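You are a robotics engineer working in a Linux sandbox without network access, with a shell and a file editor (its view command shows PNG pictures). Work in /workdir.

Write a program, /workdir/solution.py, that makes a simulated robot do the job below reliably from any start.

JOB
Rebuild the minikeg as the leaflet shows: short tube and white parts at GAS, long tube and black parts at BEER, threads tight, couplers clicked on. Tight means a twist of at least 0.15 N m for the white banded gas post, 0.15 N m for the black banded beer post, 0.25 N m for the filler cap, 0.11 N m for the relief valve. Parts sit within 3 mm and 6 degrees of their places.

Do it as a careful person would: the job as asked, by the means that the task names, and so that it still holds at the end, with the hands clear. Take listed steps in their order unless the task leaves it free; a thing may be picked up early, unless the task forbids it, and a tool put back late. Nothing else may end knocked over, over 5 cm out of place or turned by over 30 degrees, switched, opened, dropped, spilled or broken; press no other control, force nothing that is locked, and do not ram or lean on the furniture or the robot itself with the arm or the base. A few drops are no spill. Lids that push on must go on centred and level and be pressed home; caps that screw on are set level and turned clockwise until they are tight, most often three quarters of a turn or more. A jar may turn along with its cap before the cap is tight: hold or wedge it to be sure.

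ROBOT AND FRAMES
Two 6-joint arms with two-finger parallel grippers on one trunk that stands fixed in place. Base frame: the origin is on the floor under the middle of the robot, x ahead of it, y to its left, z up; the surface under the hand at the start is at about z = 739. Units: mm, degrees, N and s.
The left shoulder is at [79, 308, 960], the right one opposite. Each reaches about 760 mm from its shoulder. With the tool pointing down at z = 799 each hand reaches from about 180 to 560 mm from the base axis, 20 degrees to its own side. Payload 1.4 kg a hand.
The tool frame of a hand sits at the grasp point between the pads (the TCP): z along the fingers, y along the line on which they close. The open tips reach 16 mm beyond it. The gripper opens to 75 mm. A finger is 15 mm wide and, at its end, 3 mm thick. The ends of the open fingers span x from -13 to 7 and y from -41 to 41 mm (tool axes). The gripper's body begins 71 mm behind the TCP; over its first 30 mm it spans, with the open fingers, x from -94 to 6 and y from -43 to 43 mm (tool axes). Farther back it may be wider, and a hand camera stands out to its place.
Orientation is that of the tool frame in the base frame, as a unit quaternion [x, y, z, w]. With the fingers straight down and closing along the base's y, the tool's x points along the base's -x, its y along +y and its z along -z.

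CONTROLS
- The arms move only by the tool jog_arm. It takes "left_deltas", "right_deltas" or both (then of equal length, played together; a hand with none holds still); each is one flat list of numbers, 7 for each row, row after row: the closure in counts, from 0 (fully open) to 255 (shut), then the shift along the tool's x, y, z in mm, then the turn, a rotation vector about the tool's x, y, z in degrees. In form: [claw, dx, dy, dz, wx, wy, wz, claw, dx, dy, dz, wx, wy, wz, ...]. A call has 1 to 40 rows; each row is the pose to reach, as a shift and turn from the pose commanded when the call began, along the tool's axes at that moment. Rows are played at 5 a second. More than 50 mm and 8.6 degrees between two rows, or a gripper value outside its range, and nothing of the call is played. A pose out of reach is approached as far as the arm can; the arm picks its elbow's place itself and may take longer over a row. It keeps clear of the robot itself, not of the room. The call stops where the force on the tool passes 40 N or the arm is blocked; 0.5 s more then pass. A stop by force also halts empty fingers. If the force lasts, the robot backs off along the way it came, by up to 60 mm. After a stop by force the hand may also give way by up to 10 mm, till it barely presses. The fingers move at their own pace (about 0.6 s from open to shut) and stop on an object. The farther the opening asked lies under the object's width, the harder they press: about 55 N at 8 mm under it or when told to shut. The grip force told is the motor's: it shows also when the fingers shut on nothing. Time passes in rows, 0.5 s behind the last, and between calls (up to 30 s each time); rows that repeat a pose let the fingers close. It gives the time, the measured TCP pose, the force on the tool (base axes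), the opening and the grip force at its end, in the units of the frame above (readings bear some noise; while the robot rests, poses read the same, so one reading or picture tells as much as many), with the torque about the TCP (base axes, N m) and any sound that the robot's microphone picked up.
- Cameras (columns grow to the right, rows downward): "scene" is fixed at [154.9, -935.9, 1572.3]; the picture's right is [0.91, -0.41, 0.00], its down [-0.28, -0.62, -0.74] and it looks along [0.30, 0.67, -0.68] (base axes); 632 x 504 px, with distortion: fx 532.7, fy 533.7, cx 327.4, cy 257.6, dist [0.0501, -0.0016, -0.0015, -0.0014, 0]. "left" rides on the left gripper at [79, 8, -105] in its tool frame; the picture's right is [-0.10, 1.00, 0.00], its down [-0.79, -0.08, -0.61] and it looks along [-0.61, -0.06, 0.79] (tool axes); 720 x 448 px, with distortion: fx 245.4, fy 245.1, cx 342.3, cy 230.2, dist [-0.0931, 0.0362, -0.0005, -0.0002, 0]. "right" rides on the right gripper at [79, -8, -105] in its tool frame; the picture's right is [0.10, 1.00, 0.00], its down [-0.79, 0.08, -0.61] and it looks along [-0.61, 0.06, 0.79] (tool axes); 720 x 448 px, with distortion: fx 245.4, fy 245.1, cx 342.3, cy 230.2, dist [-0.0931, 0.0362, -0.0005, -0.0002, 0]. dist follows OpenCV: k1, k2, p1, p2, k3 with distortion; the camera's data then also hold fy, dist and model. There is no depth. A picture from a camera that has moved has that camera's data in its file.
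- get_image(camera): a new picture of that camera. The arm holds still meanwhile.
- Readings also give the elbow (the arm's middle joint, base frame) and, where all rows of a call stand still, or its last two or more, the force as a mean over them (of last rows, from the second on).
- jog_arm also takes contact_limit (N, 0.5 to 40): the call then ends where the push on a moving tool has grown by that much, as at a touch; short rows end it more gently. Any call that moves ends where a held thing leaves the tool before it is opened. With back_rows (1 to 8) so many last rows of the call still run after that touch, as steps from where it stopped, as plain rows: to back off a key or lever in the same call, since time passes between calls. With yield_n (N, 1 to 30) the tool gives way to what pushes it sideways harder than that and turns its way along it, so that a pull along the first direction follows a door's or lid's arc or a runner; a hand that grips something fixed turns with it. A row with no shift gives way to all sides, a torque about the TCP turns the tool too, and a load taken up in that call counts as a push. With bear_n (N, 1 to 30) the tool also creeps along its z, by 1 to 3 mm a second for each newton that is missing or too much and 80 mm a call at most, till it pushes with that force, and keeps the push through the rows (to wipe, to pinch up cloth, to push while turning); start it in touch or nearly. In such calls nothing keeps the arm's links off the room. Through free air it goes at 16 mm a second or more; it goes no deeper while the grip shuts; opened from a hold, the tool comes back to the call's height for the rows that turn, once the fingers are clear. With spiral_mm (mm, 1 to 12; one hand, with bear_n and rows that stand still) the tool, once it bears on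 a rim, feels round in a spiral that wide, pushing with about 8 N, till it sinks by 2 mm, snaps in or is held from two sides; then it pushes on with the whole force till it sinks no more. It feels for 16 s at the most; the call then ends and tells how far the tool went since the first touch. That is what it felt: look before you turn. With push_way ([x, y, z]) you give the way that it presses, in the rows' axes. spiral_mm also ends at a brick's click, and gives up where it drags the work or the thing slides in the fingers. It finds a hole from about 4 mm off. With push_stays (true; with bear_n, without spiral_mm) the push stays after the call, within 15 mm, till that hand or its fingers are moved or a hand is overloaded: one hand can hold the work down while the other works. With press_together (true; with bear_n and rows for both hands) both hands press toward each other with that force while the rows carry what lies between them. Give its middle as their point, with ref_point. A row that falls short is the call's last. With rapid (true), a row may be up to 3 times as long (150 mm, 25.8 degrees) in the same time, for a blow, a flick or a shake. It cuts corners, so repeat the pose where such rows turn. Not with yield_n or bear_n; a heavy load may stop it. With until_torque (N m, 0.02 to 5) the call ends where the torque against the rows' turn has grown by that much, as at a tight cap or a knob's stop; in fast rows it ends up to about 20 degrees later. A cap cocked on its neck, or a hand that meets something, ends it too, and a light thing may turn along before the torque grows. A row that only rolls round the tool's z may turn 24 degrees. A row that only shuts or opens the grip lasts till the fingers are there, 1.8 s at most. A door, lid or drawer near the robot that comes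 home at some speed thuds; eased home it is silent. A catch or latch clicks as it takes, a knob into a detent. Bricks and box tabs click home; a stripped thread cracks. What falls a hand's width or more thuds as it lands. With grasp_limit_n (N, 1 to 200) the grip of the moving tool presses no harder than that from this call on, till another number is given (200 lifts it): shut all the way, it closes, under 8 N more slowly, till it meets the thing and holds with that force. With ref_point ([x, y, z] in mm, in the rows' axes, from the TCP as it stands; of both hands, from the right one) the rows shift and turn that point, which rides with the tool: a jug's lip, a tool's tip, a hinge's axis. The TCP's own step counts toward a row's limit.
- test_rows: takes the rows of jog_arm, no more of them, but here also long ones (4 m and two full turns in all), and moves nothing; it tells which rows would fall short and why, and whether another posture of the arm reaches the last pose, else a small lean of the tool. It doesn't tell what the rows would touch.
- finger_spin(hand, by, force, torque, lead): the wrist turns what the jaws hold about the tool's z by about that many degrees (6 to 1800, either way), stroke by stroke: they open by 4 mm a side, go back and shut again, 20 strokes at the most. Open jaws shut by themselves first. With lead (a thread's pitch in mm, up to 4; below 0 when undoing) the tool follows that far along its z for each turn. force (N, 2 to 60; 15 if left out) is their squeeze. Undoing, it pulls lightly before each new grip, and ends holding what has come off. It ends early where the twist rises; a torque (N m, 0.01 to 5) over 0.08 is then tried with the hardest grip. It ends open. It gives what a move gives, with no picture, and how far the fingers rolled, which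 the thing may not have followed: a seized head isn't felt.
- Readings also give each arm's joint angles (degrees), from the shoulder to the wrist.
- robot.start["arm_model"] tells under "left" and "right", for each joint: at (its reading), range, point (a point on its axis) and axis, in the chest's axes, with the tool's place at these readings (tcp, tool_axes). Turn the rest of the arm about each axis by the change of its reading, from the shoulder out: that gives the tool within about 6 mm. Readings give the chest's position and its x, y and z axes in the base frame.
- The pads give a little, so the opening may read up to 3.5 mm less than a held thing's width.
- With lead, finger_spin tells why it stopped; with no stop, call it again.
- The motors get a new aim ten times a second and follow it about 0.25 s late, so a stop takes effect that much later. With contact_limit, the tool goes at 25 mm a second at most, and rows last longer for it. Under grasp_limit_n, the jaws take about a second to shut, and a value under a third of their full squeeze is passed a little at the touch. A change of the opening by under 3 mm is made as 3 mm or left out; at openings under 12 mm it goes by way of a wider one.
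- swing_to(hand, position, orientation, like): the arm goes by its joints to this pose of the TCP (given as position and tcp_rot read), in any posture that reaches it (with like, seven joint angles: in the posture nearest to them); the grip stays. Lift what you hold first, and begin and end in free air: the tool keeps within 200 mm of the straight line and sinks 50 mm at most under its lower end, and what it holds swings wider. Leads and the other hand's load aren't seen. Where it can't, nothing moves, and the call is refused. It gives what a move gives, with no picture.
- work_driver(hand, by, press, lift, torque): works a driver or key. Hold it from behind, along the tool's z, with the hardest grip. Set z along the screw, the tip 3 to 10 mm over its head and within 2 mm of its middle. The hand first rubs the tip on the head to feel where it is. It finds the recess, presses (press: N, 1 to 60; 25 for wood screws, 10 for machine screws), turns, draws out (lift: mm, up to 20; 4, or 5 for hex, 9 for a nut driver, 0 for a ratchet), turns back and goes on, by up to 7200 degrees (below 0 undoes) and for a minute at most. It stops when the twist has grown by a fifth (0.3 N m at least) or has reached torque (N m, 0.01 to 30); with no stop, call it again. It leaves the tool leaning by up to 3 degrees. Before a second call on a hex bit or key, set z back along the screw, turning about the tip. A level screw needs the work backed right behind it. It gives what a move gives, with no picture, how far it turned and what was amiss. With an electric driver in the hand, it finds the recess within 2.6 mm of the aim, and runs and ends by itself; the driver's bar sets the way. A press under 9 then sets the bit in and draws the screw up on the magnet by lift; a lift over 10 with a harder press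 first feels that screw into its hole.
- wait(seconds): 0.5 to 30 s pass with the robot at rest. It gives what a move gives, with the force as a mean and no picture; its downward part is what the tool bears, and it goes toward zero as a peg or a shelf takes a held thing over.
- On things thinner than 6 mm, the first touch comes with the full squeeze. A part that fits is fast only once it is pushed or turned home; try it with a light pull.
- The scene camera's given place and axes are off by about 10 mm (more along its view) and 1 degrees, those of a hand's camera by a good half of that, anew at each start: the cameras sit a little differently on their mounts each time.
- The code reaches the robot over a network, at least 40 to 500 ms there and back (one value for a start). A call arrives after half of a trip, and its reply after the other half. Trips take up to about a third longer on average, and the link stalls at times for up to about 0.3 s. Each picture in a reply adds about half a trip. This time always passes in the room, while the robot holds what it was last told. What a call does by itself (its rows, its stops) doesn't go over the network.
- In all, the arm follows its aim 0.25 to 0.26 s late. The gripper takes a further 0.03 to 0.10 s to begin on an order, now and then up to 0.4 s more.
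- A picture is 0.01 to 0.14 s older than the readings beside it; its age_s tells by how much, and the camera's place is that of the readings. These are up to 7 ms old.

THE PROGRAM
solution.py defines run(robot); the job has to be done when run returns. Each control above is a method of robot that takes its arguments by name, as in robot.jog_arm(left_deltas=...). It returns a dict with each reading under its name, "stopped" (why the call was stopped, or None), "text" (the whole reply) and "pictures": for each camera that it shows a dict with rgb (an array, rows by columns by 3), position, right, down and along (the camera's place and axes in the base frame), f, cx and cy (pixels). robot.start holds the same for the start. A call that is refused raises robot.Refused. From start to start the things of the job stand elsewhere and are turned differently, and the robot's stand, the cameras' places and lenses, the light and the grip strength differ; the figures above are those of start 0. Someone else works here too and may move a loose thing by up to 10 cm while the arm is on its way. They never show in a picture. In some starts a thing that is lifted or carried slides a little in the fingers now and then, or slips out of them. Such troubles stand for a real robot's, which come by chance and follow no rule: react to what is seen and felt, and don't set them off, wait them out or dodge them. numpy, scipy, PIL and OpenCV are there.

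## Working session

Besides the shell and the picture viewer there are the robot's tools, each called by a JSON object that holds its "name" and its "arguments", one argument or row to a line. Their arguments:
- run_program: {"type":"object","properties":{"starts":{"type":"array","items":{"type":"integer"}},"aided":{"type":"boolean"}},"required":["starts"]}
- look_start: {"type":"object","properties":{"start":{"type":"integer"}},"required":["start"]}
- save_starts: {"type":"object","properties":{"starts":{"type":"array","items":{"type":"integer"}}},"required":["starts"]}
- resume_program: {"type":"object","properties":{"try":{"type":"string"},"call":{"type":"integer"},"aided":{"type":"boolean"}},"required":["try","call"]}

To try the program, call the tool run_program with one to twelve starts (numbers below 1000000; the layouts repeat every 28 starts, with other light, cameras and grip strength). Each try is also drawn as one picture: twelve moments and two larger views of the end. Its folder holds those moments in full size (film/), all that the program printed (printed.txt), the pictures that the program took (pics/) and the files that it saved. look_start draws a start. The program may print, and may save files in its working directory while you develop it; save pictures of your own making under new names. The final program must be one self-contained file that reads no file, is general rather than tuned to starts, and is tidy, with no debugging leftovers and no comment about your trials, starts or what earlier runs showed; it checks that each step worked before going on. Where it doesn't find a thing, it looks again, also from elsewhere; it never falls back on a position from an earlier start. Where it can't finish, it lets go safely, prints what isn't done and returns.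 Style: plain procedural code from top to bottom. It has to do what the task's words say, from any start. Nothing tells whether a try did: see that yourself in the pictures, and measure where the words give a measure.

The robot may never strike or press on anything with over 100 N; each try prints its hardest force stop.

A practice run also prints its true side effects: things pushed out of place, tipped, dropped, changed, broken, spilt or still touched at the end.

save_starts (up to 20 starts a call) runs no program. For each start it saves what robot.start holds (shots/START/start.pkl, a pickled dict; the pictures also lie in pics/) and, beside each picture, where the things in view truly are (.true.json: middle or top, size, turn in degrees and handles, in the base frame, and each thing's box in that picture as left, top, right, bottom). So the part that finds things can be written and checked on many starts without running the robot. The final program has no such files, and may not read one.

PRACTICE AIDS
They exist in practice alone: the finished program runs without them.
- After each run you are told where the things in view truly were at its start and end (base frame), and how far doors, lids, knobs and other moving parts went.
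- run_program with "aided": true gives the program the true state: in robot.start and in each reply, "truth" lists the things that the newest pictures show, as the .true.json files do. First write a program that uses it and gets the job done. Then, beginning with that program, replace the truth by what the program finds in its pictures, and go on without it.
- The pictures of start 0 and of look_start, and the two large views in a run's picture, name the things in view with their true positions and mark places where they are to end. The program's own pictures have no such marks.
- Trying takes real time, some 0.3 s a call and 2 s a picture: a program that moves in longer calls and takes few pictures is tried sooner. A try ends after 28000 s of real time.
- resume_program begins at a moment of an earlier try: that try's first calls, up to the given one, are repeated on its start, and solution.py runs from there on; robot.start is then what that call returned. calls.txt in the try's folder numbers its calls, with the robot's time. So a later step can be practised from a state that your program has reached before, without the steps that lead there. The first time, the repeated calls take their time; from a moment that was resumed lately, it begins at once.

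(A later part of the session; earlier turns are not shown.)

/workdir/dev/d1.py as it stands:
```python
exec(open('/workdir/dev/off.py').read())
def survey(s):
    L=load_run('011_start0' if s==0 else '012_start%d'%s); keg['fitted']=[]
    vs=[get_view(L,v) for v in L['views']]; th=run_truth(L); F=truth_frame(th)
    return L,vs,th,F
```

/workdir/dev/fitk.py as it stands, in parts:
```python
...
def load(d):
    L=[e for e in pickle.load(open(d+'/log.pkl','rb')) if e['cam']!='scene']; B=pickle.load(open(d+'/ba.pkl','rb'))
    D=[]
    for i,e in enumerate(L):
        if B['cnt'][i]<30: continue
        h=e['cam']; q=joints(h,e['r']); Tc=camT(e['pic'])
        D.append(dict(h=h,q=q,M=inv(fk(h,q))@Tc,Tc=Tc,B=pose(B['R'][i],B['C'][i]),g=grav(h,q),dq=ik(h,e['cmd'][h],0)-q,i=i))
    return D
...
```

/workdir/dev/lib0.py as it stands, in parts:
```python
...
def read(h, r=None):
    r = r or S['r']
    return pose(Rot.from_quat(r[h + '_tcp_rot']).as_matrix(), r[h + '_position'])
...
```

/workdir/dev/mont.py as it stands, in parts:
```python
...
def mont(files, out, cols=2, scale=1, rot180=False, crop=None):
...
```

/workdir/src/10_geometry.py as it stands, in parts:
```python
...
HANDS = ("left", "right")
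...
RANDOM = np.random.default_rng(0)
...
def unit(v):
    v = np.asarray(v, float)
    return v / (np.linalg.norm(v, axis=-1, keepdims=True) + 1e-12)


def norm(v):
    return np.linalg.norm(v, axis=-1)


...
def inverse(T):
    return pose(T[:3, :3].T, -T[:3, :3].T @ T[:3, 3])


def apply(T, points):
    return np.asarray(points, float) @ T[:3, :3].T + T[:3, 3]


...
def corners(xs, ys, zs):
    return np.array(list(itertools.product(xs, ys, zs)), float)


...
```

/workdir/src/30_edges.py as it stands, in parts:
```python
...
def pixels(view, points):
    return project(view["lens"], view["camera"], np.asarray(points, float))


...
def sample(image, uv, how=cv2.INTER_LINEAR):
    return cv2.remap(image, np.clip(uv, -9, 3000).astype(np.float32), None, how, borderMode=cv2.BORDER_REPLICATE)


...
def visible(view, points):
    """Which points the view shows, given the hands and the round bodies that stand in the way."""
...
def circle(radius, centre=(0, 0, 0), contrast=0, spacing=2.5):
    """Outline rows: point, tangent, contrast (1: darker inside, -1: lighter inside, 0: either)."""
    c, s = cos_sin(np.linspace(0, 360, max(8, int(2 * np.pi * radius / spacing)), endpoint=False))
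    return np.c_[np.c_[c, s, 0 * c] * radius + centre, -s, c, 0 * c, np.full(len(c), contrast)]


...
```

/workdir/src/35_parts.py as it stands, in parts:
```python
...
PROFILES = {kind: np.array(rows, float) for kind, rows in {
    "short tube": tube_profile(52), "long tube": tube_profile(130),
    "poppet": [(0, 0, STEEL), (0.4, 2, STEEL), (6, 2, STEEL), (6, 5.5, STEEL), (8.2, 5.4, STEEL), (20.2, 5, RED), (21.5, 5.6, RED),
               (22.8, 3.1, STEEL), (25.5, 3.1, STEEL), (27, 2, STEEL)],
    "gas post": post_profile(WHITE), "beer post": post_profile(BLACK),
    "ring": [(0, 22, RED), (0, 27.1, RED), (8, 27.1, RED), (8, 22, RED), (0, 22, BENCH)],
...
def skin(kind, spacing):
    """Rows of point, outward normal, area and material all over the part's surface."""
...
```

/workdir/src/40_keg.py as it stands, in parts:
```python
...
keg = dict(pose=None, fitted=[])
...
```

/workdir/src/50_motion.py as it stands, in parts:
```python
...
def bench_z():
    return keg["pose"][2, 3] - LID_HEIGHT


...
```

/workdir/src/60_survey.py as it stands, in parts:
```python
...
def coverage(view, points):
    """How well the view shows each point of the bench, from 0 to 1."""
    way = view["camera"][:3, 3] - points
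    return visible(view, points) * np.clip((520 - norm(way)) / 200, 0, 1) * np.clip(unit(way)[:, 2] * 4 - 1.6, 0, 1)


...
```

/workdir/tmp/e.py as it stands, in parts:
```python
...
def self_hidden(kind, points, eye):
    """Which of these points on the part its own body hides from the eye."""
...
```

View /workdir/start0/pics/000_scene.png

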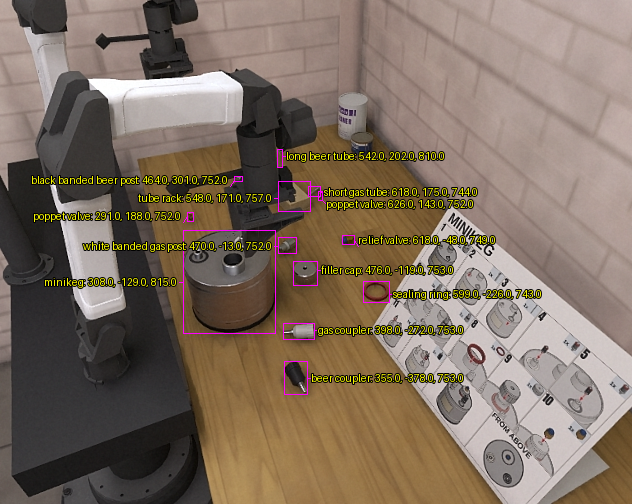

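```bash
cd /workdir && cat dev/d2.py dev/p2.py dev/q.py dev/vf.py dev/mont.py; ls runs; ls tmp | head -50; cat runs/027*/notes.txt | head -50; python3 - <<'E'
import json
for t in json.load(open('shots/0/pics/000_scene.true.json'))['things']: print(t)
E
```

```text
# labelled poses per view for the surveys
exec(open('/workdir/dev/d1.py').read())
out={}
for s in eval(sys.argv[1]):
    L,vs,th,F=survey(s); vs=[v for v in vs[3:] if v['name']!='scene']; rec=[]; seen=[]
    for t in th:
        if t['name'] not in KIND or any(n==t['name'] and norm(np.array(c)-t['centre'])<6 for n,c in seen): continue
        seen.append((t['name'],t['centre']))
        k=KIND[t['name']]; T=truth_pose(t,F)
        c=[coverage(v,middle_of(k,T)+corners((-15,15),(-15,15),[0])).min()*300/norm(v['camera'][:3,3]-T[:3,3]) for v in vs]
        best=[vs[i] for i in np.argsort(c)[::-1][:5] if c[i]>0.1]
        if not best: print(s,k,'unseen'); rec.append((k,T,[])); continue
        if t['tilt']>45:
            T=max([fit_part(best[:4],k,truth_pose(t,F,y),[1.5,1.5,1,1,1,6],(4,2)) for y in (range(0,360,15) if k in ('valve','poppet','short tube') else [t['yaw']])],key=lambda f:f['match'])['pose']
        per=[]
        for v in best:
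            f=fit_part([v],k,T,[2,2,.1,.1,.1,1],(5,2)); per.append((v['n'],f['pose'],f['match']))
        rec.append((k,T,per))
    print(s,' '.join('%s:%d/%.1f'%(k[:6],len(per),max([norm(P[:3,3]-T[:3,3]) for _,P,_ in per],default=0)) for k,T,per in rec))
    pickle.dump(rec,open('tmp/lab%d.pkl'%s,'wb'))
exec(open('/workdir/dev/off.py').read())
base=dict(obstacles)
GOAL={'short tube':(GAS,15),'long tube':(BEER,15),'poppet':(GAS,17),'poppet2':(BEER,17),'gas post':(GAS,15),'beer post':(BEER,15),'ring':(NECK,23),'cap':(NECK,23),'valve':(NECK,36),'gas coupler':(GAS,41),'beer coupler':(BEER,41)}
FIT={'gas post':('gas post',GAS,0),'beer post':('beer post',BEER,0),'poppet':('poppet',GAS,10.5),'poppet2':('poppet',BEER,10.5),'cap':('cap',NECK,8.5),'valve':('valve',NECK,28.5),'gas coupler':('gas coupler',GAS,21)}
def setup(s):
    th=start_truth(s); k=[t for t in th if t['name']=='minikeg'][0]
    st=pickle.load(open(f'shots/{s}/start.pkl','rb')); take_readings(st)
    keg['pose']=pose(rz(k['yaw']),np.array(k['centre'])+[0,0,53]); keg['fitted']=[]
    obstacles.clear(); obstacles.update(base); parts.clear(); del obstacles['unseen'],obstacles['far unseen']
    obstacles['bench']=(shift((500,0,bench_z()-100)),(900,1500,100))
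    for t in th:
        if t['name'] in KIND: k=KIND[t['name']]; put_down_on_map(k+('2' if k in parts else ''),k,truth_pose(t,np.eye(4)))
        elif t['name']!='minikeg': obstacles[t['name']]=(pose(rz(t['yaw']),t['centre']),np.array(t['size'])/2)
if __name__=='__main__':
  for s in eval(sys.argv[1]):
    setup(s); out=[]; t=time.time()
    for name,(place,mouth) in GOAL.items():
        if name not in parts: continue
        o=''
        try:
          for k in range(3):
            plan=plan_move(name,parts[name]['pose'],on_keg(place,mouth))
            if plan['cost']<12: break
            plan=plan_detour(name,on_keg(place,mouth)); o+='D%s%.0f'%(plan['hand'][0],plan['style'][0]); o+='[%.0f]'%clearance(plan['hand'],joints_for(plan['hand'],plan['tool']),surroundings(plan['hand'],('bench',name),False),plan['opening']); put_down_on_map(name,parts[name]['kind'],plan['goal'])
          o+='%s%s/%.0f'%(plan['hand'][0],plan['style'][0],plan['cost'])
        except KeyError: o+='FAIL'
        out.append(o); del obstacles[name]
        if name in FIT: keg['fitted'].append(FIT[name])
    print(s,'%.0fs'%(time.time()-t),' '.join(out),flush=True)
import pickle,sys
L=pickle.load(open('runs/%s/log.pkl'%sys.argv[1],'rb')); h=sys.argv[2]
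for c in L['calls']:
    if int(sys.argv[3])<=c['n']<=int(sys.argv[4]) and 'clock' in c['r']:
        r=c['r']; print(c['n'],c['name'],c['kw'],r['clock'],'w',r[h+'_gripper_width'],'g',r[h+'_grip_force'],r[h+'_force'],r[h+'_torque'],r[h+'_joint angles'][-1],r['stopped'],[l for l in r['text'].split('\n') if not l.startswith(('left','right','chest','clock','stopped'))])
# show logged fits: vf.py run mm n n n
exec(open('/workdir/dev/off.py').read())
L=load_run(sys.argv[1]); mm=float(sys.argv[2]); ims=[]
for n in map(int,sys.argv[3:]):
    fs=[f for f in L['fits'] if f['n']==n]; f=max(fs,key=lambda f:f['fit']['match']); k=f['kind']; T=f['fit']['pose']
    for m,cam in f['views']:
        v=dict(get_view(L,m,False),camera=cam)
        ims.append(zoom(v,middle_of(k,T),mm,400,[outline_pts(v,k,T)[::2]],gamma=.8))
        print(m,[(t['centre'],t['yaw'],t['tilt']) for t in v['truth'] or [] if KIND.get(t['name'])==k],middle_of(k,T),f['fit']['match'])
mont(ims,'tmp/a.png',4)
import sys, cv2, numpy as np
def mont(files, out, cols=2, scale=1, rot180=False, crop=None):
    ims=[]
    for f in files:
        im=cv2.imread(f) if isinstance(f,str) else f
        if crop: im=im[crop[1]:crop[3],crop[0]:crop[2]]
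        if rot180: im=im[::-1,::-1]
        im=cv2.resize(im,None,fx=scale,fy=scale,interpolation=cv2.INTER_CUBIC if scale>=1 else cv2.INTER_AREA)
        if isinstance(f,str): cv2.putText(im,f.split('/')[-1][:-4],(3,14),0,0.45,(0,255,255),1)
        ims.append(im)
    H=max(i.shape[0] for i in ims);W=max(i.shape[1] for i in ims)
    ims=[cv2.copyMakeBorder(i,0,H-i.shape[0],0,W-i.shape[1],0) for i in ims]
    while len(ims)%cols: ims.append(np.zeros_like(ims[0]))
    cv2.imwrite(out,np.vstack([np.hstack(ims[i:i+cols]) for i in range(0,len(ims),cols)]))
if __name__=='__main__':
    import argparse
    a=argparse.ArgumentParser(); a.add_argument('files',nargs='+'); a.add_argument('-c',type=int,default=2); a.add_argument('-s',type=float,default=1); a.add_argument('-r',action='store_true'); a.add_argument('-k',type=int,nargs=4); a.add_argument('-o',default='/workdir/tmp/a.png')
    a=a.parse_args(); mont(a.files,a.o,a.c,a.s,a.r,a.k)
003_start7
004_start7
005_start7
006_start1
006_start6
006_start9
007_start1
008_start1
008_start6
008_start9
009_start1
010_start1
011_start0
012_start1
012_start10
012_start11
012_start12
012_start2
012_start3
012_start4
012_start5
012_start6
012_start7
012_start8
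012_start9
013_start5
013_start8
014_start5
015_start5
016_start4
016_start5
016_start8
017_start4
018_start4
019_start4
020_start4
021_start4
022_start4
023_start10
023_start6
024_start8
025_start8
026_start8
027_start8
a.png
cal1.pkl
cal6.pkl
cal9.pkl
e.py
lab0.pkl
lab1.pkl
lab10.pkl
lab11.pkl
lab12.pkl
lab2.pkl
lab3.pkl
lab4.pkl
lab5.pkl
lab6.pkl
lab7.pkl
lab8.pkl
lab9.pkl
o1
o1.txt
o2
o2.txt
p_012_start1.png
p_012_start10.png
p_012_start3.png
p_012_start4.png
p_012_start7.png
q.py
q2.py
 529  977.7 PLAN valve left [75  0] 7.77
 536  988.5 pick fit valve 0.42 333 [ 0.98  0.17 -3.72 -0.37  0.17 -0.12] [0.42 0.42]
 539  996.1 at grasp [-0.2   0.36 -2.12 -0.21  0.35 -0.11]
 540  997.6 width 20.00 22.70
 541  999.7 lifted 20.00 None
 546 1013.4 held fit 0.49 220 [-2.32 -0.04 -2.66  0.09  0.18 -0.33] [0.49 0.49 0.49 0.49 0.37 0.33]
 548 1016.8 settle 0.83
 550 1016.8 held fit 0.49 217 [-0.41  1.27 -0.68 -0.08  2.65  0.33] [0.48 0.47 0.4  0.49 0.41 0.48]
 553 1020.8 settle 0.29
 553 1020.8  tip [-0.29 -0.   40.38] axis [1.53 1.03] F [-0.2, 0.1, 1.0] w 20.00 None []
 553 1020.8 TRUTH relief valve [-1.58 32.98 37.  ] tilt 1 yaw 42.00
 553 1020.8 CHECKPOINT lined valve
 554 1022.5 3 tip [ 0.93  1.44 37.83] axis [0.94 0.44] F [-0.4, 1.6, 2.5] w 20.00 None []
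 555 1024.4 7 tip [ 1.2   2.61 37.  ] axis [-0.67 -1.13] F [1.0, -0.9, 2.7] w 20.00 None []
 557 1024.4 held fit 0.40 176 [ 1.44 -1.55 -0.8  -0.12 -2.37  0.56] [0.4  0.4  0.37 0.4  0.37 0.36]
 557 1024.4  tip [ 1.82  1.27 36.34] axis [-1.99 -3.18] F [1.0, -0.9, 2.7] w 20.00 None []
 557 1024.4 TRUTH relief valve [-0.61 34.99 34.  ] tilt 5 yaw 43.00
 557 1024.4 CHECKPOINT down valve
 562 1029.8 REST 0.34 [ 2.53  1.96 36.13] [-0.64 -8.09]
 562 1029.8 CHECKPOINT done valve
 562 1029.8 stroke right 9 20.00
 569 1043.0 CHECKPOINT end
{'name': 'minikeg', 'centre': [308.0, -129.0, 815.0], 'size': [174.0, 171.0, 152.0], 'yaw': -174.0, 'tilt': 0, 'foot_top_z': [739.0, 891.0], 'box': [183, 230, 275, 333]}
{'name': 'short gas tube', 'centre': [618.0, 175.0, 744.0], 'size': [14.0, 14.0, 52.0], 'yaw': 110.0, 'tilt': 87, 'foot_top_z': [734.0, 754.0], 'box': [308, 186, 320, 196]}
{'name': 'poppet valve', 'centre': [291.0, 188.0, 752.0], 'size': [11.0, 11.0, 27.0], 'yaw': -104.0, 'tilt': 0, 'foot_top_z': [739.0, 766.0], 'box': [187, 212, 193, 221]}
{'name': 'long beer tube', 'centre': [542.0, 202.0, 810.0], 'size': [14.0, 14.0, 130.0], 'yaw': -81.0, 'tilt': 0, 'foot_top_z': [745.0, 875.0], 'box': [277, 149, 282, 167]}
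{'name': 'poppet valve', 'centre': [626.0, 143.0, 752.0], 'size': [11.0, 11.0, 27.0], 'yaw': 164.0, 'tilt': 0, 'foot_top_z': [739.0, 766.0], 'box': [318, 191, 322, 200]}
{'name': 'sealing ring', 'centre': [599.0, -226.0, 743.0], 'size': [55.0, 54.0, 8.0], 'yaw': 83.0, 'tilt': 0, 'foot_top_z': [739.0, 747.0], 'box': [363, 281, 389, 302]}
{'name': 'white banded gas post', 'centre': [470.0, -13.0, 752.0], 'size': [26.0, 26.0, 41.0], 'yaw': -159.0, 'tilt': 90, 'foot_top_z': [739.0, 764.0], 'box': [278, 237, 296, 253]}
{'name': 'gas coupler', 'centre': [398.0, -272.0, 753.0], 'size': [30.0, 30.0, 60.0], 'yaw': 159.0, 'tilt': 94, 'foot_top_z': [736.0, 770.0], 'box': [283, 323, 314, 339]}
{'name': 'black banded beer post', 'centre': [464.0, 301.0, 752.0], 'size': [26.0, 26.0, 41.0], 'yaw': -51.0, 'tilt': 90, 'foot_top_z': [739.0, 764.0], 'box': [234, 176, 242, 181]}
{'name': 'beer coupler', 'centre': [355.0, -378.0, 753.0], 'size': [30.0, 30.0, 60.0], 'yaw': -87.0, 'tilt': 94, 'foot_top_z': [736.0, 770.0], 'box': [284, 361, 307, 394]}
{'name': 'filler cap', 'centre': [476.0, -119.0, 753.0], 'size': [54.0, 53.0, 28.0], 'yaw': -103.0, 'tilt': 0, 'foot_top_z': [739.0, 767.0], 'box': [293, 261, 317, 285]}
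{'name': 'relief valve', 'centre': [618.0, -48.0, 749.0], 'size': [21.0, 20.0, 30.0], 'yaw': -91.0, 'tilt': 90, 'foot_top_z': [739.0, 759.0], 'box': [342, 235, 354, 244]}
{'name': 'parts block', 'centre': [424.0, 135.0, 748.0], 'size': [140.0, 50.0, 18.0], 'yaw': -93.0, 'tilt': 0, 'foot_top_z': [739.0, 757.0]}
{'name': 'tube rack', 'centre': [548.0, 171.0, 757.0], 'size': [120.0, 60.0, 36.0], 'yaw': -81.0, 'tilt': 0, 'foot_top_z': [739.0, 775.0], 'box': [278, 181, 310, 211]}
```

```bash
cd /workdir && cat > dev/d3.py <<'E'
exec(open('/workdir/dev/d1.py').read())
ims=[]
for s in eval(sys.argv[1]):
    L,vs,th,F=survey(s); vs=[v for v in vs[3:] if v['name']!='scene']
    xs,ys=np.arange(860,100,-2.),np.arange(560,-680,-2.)
    G=np.stack(np.broadcast_arrays(xs[:,None],ys[None],bench_z()+10),-1)
    acc=0;W=1e-9
    for v in vs:
        c=coverage(v,G[::4,::4].reshape(-1,3)).reshape(G[::4,::4].shape[:2]); c=cv2.resize(cv2.erode(c,np.ones((3,3))),G.shape[1::-1])
        w=(c*(300/norm(G-v['camera'][:3,3]))**4)[...,None]
        acc=acc+w*sample(v['rgb'],pixels(v,G)); W=W+w
    ims.append(np.clip(acc/W,0,255).astype(np.uint8)[...,::-1]); print(s,len(vs))
mont(ims,'tmp/a.png',3)
E
OMP_NUM_THREADS=1 python3 dev/d3.py "range(1,10)"
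```

```text
1 29
2 30
3 30
4 30
5 30
6 31
7 31
8 30
9 29
```

View /workdir/tmp/a.png

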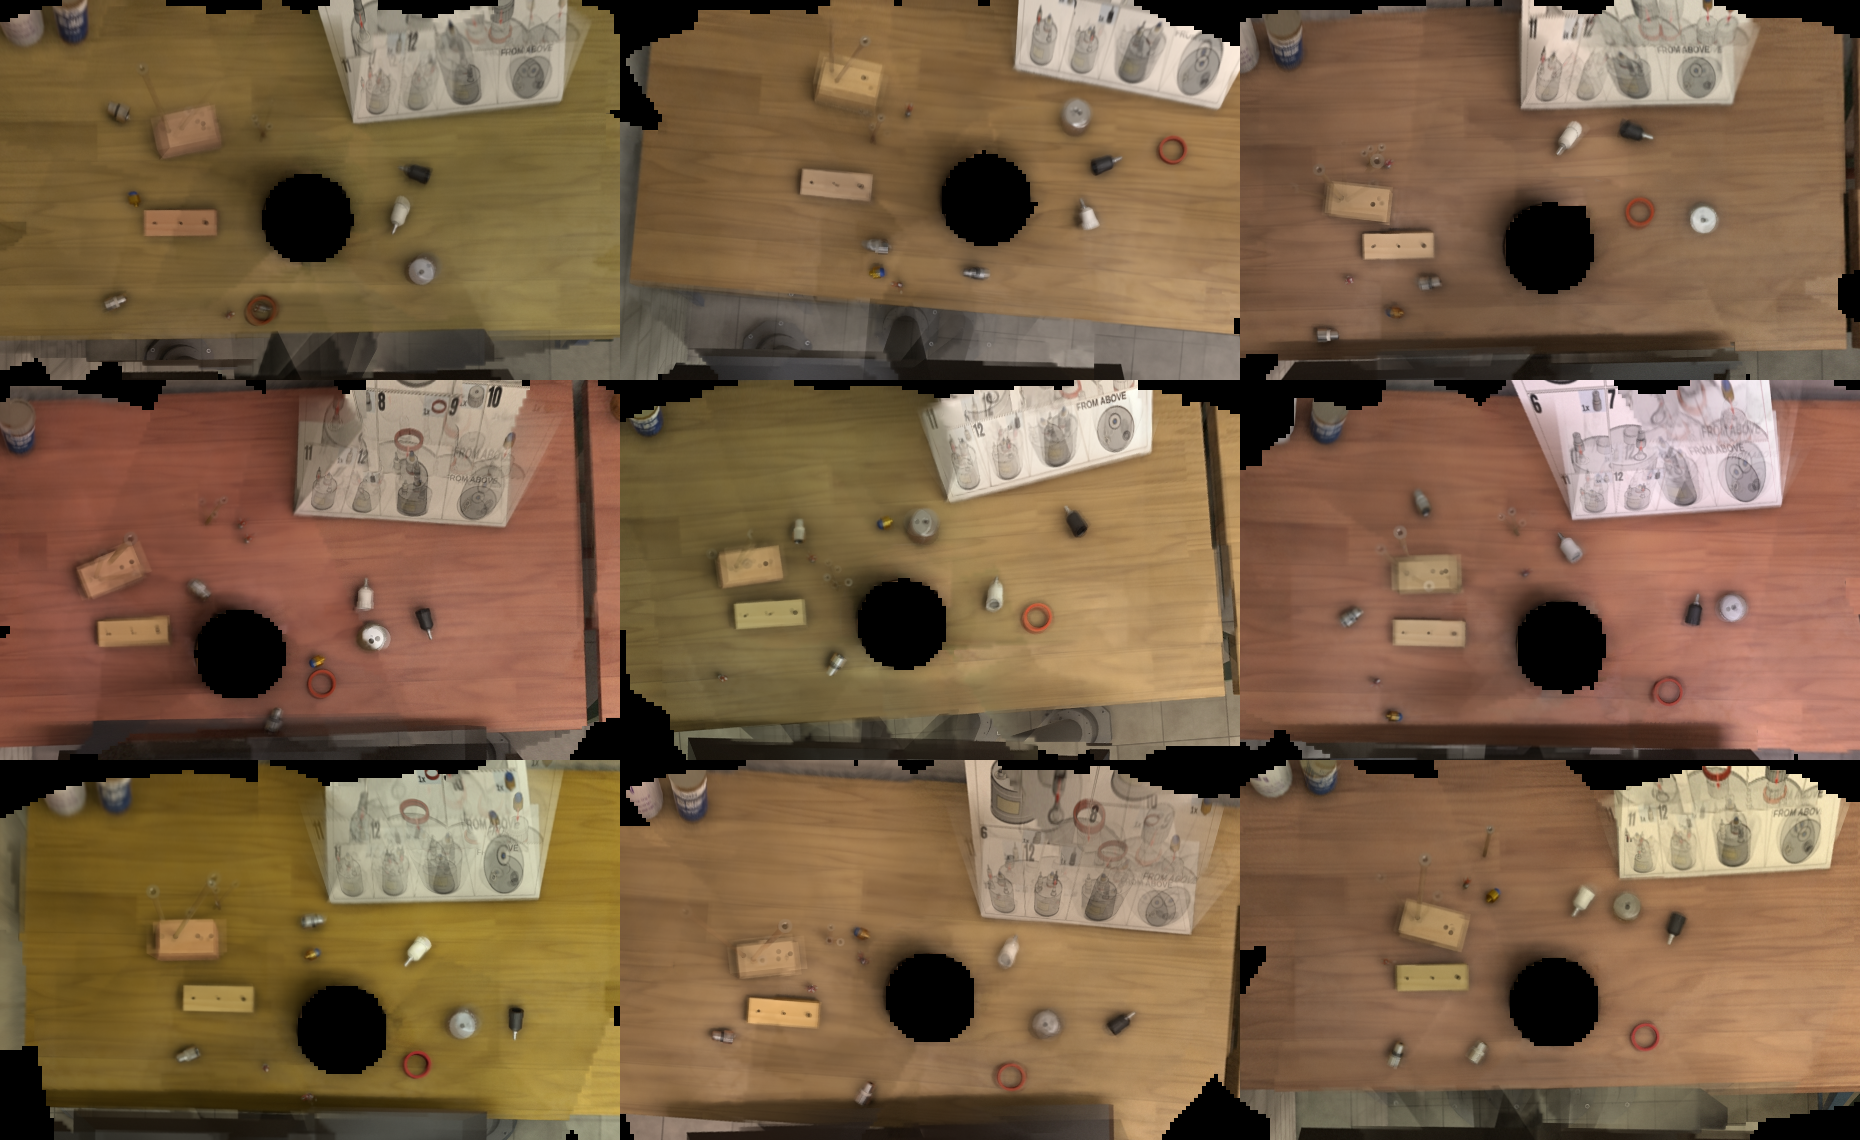

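```bash
cd /workdir && cat > dev/d4.py <<'E'
exec(open('/workdir/dev/d1.py').read())
def shades(rgb):
    return np.log(rgb + 8) @ np.array([[1/3, 1, 0], [1/3, -1, -1], [1/3, 0, 1]], np.float32)
def shade_at(views, points):
    return np.median(np.vstack([shades(sample(v['rgb'], pixels(v, points[None]))[0])[visible(v, points)] for v in views]), axis=0)
def backdrop(image, shade):
    small, ground = image[2::4, 2::4], shade
    for width, loose in ((25, 4), (10, 2), (5, 1.2), (3, 1)):
        weight = 1e-6+np.exp(-0.5 * (((small - ground) / [0.1 * loose, 0.04, 0.06]) ** 2).sum(2, keepdims=True))
        sums = cv2.GaussianBlur(np.dstack([small * weight, weight]), (0, 0), width)
        ground = (sums[..., :3] + 0.02 * ground) / (sums[..., 3:] + 0.02)
    return cv2.resize(ground.astype(np.float32), image.shape[1::-1])
def prep(s):
    L,vs,th,F=survey(s); vs=[v for v in vs[3:] if v['name']!='scene']
    lid=apply(keg['pose'],np.vstack([circle(74,spacing=10)[:,:3],circle(8,-Y*20)[:,:3]]))
    B=corners(range(250,600,20),range(-400,400,20),[bench_z()])
    for h in HANDS:
        hv=[v for v in vs if v['name']==h]
        g=shade_at(hv,lid); w=shade_at(hv,B)
        for v in hv: v['grey']=g; v['wood']=w
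    return L,vs,th,F
if __name__=='__main__' and sys.argv[0].endswith('d4.py'):
  ims=[]
  for s in eval(sys.argv[1]):
    L,vs,th,F=prep(s)
    v=vs[int(sys.argv[2])]; t=time.time()
    im=shades(cv2.GaussianBlur(v['rgb'],(0,0),0.6)); g=backdrop(im,v['wood']); d=im-g
    sd=1.5*np.median(np.abs(d[norm(d)<0.2]),axis=0); print(s,v['grey'],v['wood'],sd,time.time()-t)
    ims+=[v['rgb'][::-1,::-1,::-1].astype(np.uint8),np.clip(128+d[::-1,::-1]*[150,500,500],0,255).astype(np.uint8)]
  mont(ims,'tmp/a.png',2)
E
OMP_NUM_THREADS=1 python3 dev/d4.py "(3,4,6,8)" 9
```

```text
3 [ 4.96  0.07 -0.06] [ 4.73  0.26 -0.25] [0.04 0.01 0.01] 0.03583717346191406
4 [ 4.81  0.11 -0.06] [ 4.65  0.48 -0.21] [0.04 0.01 0.01] 0.03163790702819824
6 [ 5.13  0.   -0.01] [ 4.74  0.33 -0.23] [0.03 0.01 0.01] 0.029675960540771484
8 [ 4.94  0.12 -0.1 ] [ 4.79  0.25 -0.37] [0.04 0.01 0.01] 0.029872655868530273
```

View /workdir/tmp/a.png

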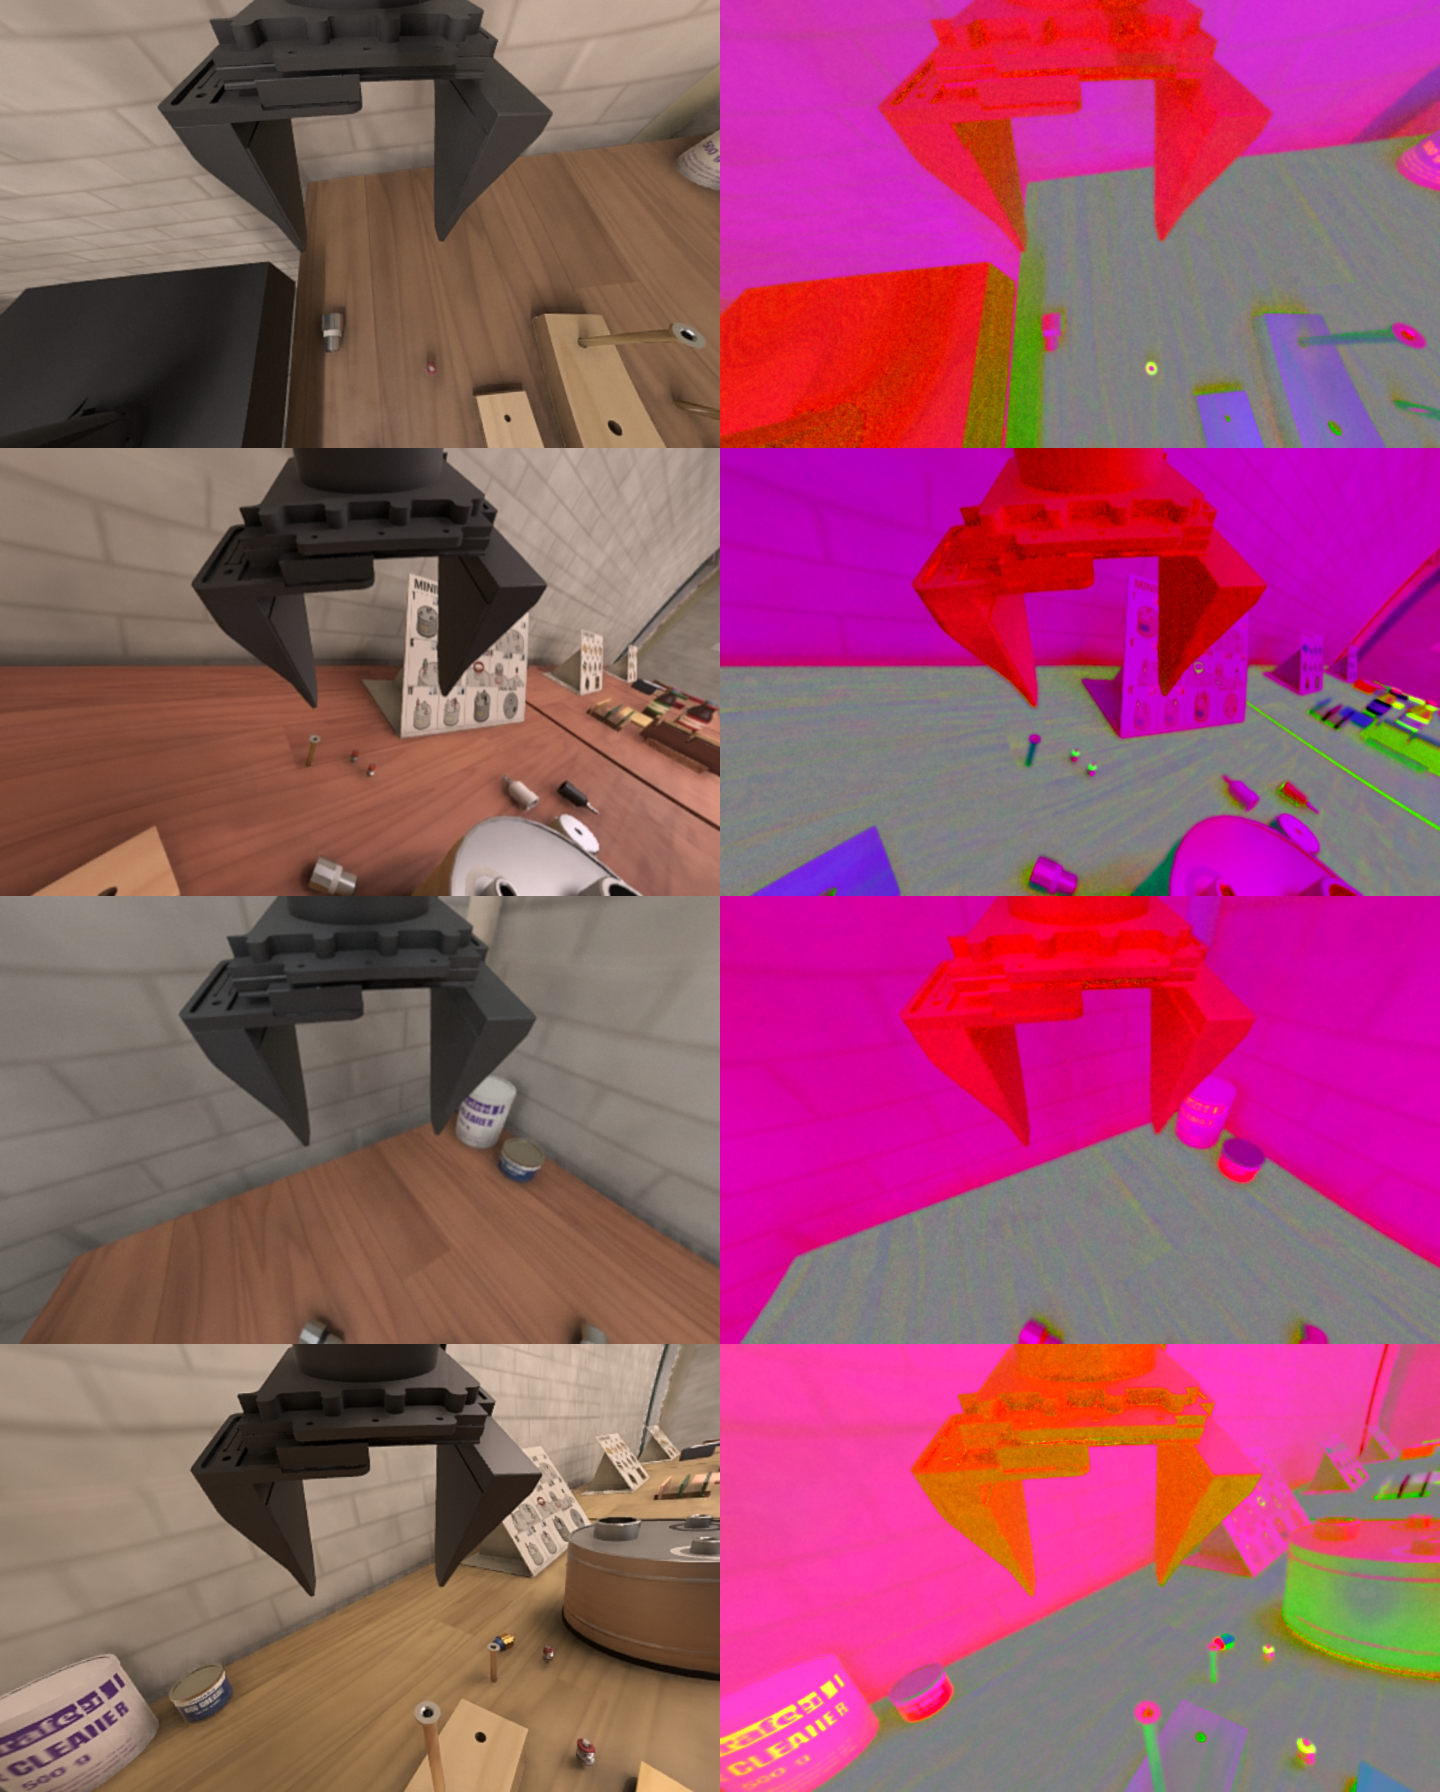

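```bash
cd /workdir && cat > dev/d5.py <<'E'
exec(open('/workdir/dev/d4.py').read())
D=[]
for s in range(13):
    L,vs,th,F=prep(s); V={v['n']:v for v in vs}; C={}
    for k,T,per in pickle.load(open('tmp/lab%d.pkl'%s,'rb')):
        sk=skin(k,1.5)
        for n,P,m in per:
            v=V[n]
            if n not in C:
                im=shades(cv2.GaussianBlur(v['rgb'],(0,0),0.6)); g=backdrop(im,v['wood']); C[n]=np.dstack([im-np.dstack([g[...,0],0*g[...,1:]+v['grey'][1:]]),norm((im-g)/[.1,.02,.03])]).astype(np.float32)
            eye=apply(inverse(P),v['camera'][:3,3]); f=(unit(eye-sk[:,:3])*sk[:,3:6]).sum(1)
            ok=(f>0.2)&~self_hidden(k,sk[:,:3],eye)&visible(v,apply(P,sk[:,:3]))
            if ok.sum()<3: continue
            c=sample(C[n],pixels(v,apply(P,sk[ok,:3]))[None])[0]; w=(f*sk[:,6])[ok]
            D.append(np.c_[c,w/w.sum()**.7,sk[ok,7],np.full(len(c),list(PROFILES).index(k)),np.full(len(c),s)])
D=np.vstack(D); np.save('tmp/mat.npy',D)
for m,K in zip(range(1,7),(3,2,2,2,2,2)):
    d=D[(D[:,5]==m)]; print(m,'benchlike',np.average(d[:,3]<2,weights=d[:,4])); d=d[d[:,3]>2]; x,w=d[:,:3],d[:,4]
    best=None
    for rep in range(4):
        mu=x[RANDOM.choice(len(x),K)]; sd=np.tile(x.std(0),(K,1)); pi=np.ones(K)/K
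        for it in range(60):
            p=pi*np.exp(-.5*(((x[:,None]-mu)/sd)**2).sum(2))/sd.prod(1); ll=(w*np.log(p.sum(1)+.3)).sum()/w.sum(); r=p/(p.sum(1,keepdims=True)+.3)*w[:,None]
            pi=r.sum(0)/r.sum(); mu=r.T@x/r.sum(0)[:,None]; sd=np.sqrt(r.T@x**2/r.sum(0)[:,None]-mu**2+[.01,.0002,.0002])
        if best is None or ll>best[0]: best=(ll,np.c_[pi,mu,sd])
    print(best[0]); print(best[1])
E
OMP_NUM_THREADS=1 python3 dev/d5.py
```

```text
1 benchlike 0.021158894929827792
4.527541387956057
[[ 0.35  0.16  0.04 -0.06  0.22  0.04  0.05]
 [ 0.49 -0.2   0.21 -0.27  0.29  0.07  0.12]
 [ 0.16  0.52 -0.02  0.04  0.29  0.03  0.05]]
2 benchlike 0.00011009803570515555
6.684560174173337
[[ 0.22  0.05  0.07 -0.09  0.25  0.04  0.06]
 [ 0.78  0.53  0.   -0.01  0.2   0.02  0.04]]
3 benchlike 0.0015011351558619857
4.68499594848123
[[ 0.38 -0.91  0.14 -0.14  0.41  0.06  0.11]
 [ 0.62 -0.54  0.02  0.01  0.39  0.03  0.05]]
4 benchlike 0.012931793527050546
3.2730093233555526
[[ 0.8  -0.33  0.61 -0.2   0.21  0.17  0.15]
 [ 0.2  -0.86  0.78 -0.29  0.34  0.15  0.2 ]]
5 benchlike 0.0018486674340139708
3.194296897260808
[[ 0.55 -0.38 -0.23  0.47  0.25  0.1   0.1 ]
 [ 0.45 -0.32  0.05  0.12  0.31  0.09  0.14]]
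6 benchlike 0.006398162142363041
2.830100733956363
[[ 0.45 -0.64  0.35 -0.99  0.26  0.09  0.4 ]
 [ 0.55 -0.16  0.23 -0.61  0.3   0.07  0.29]]
```

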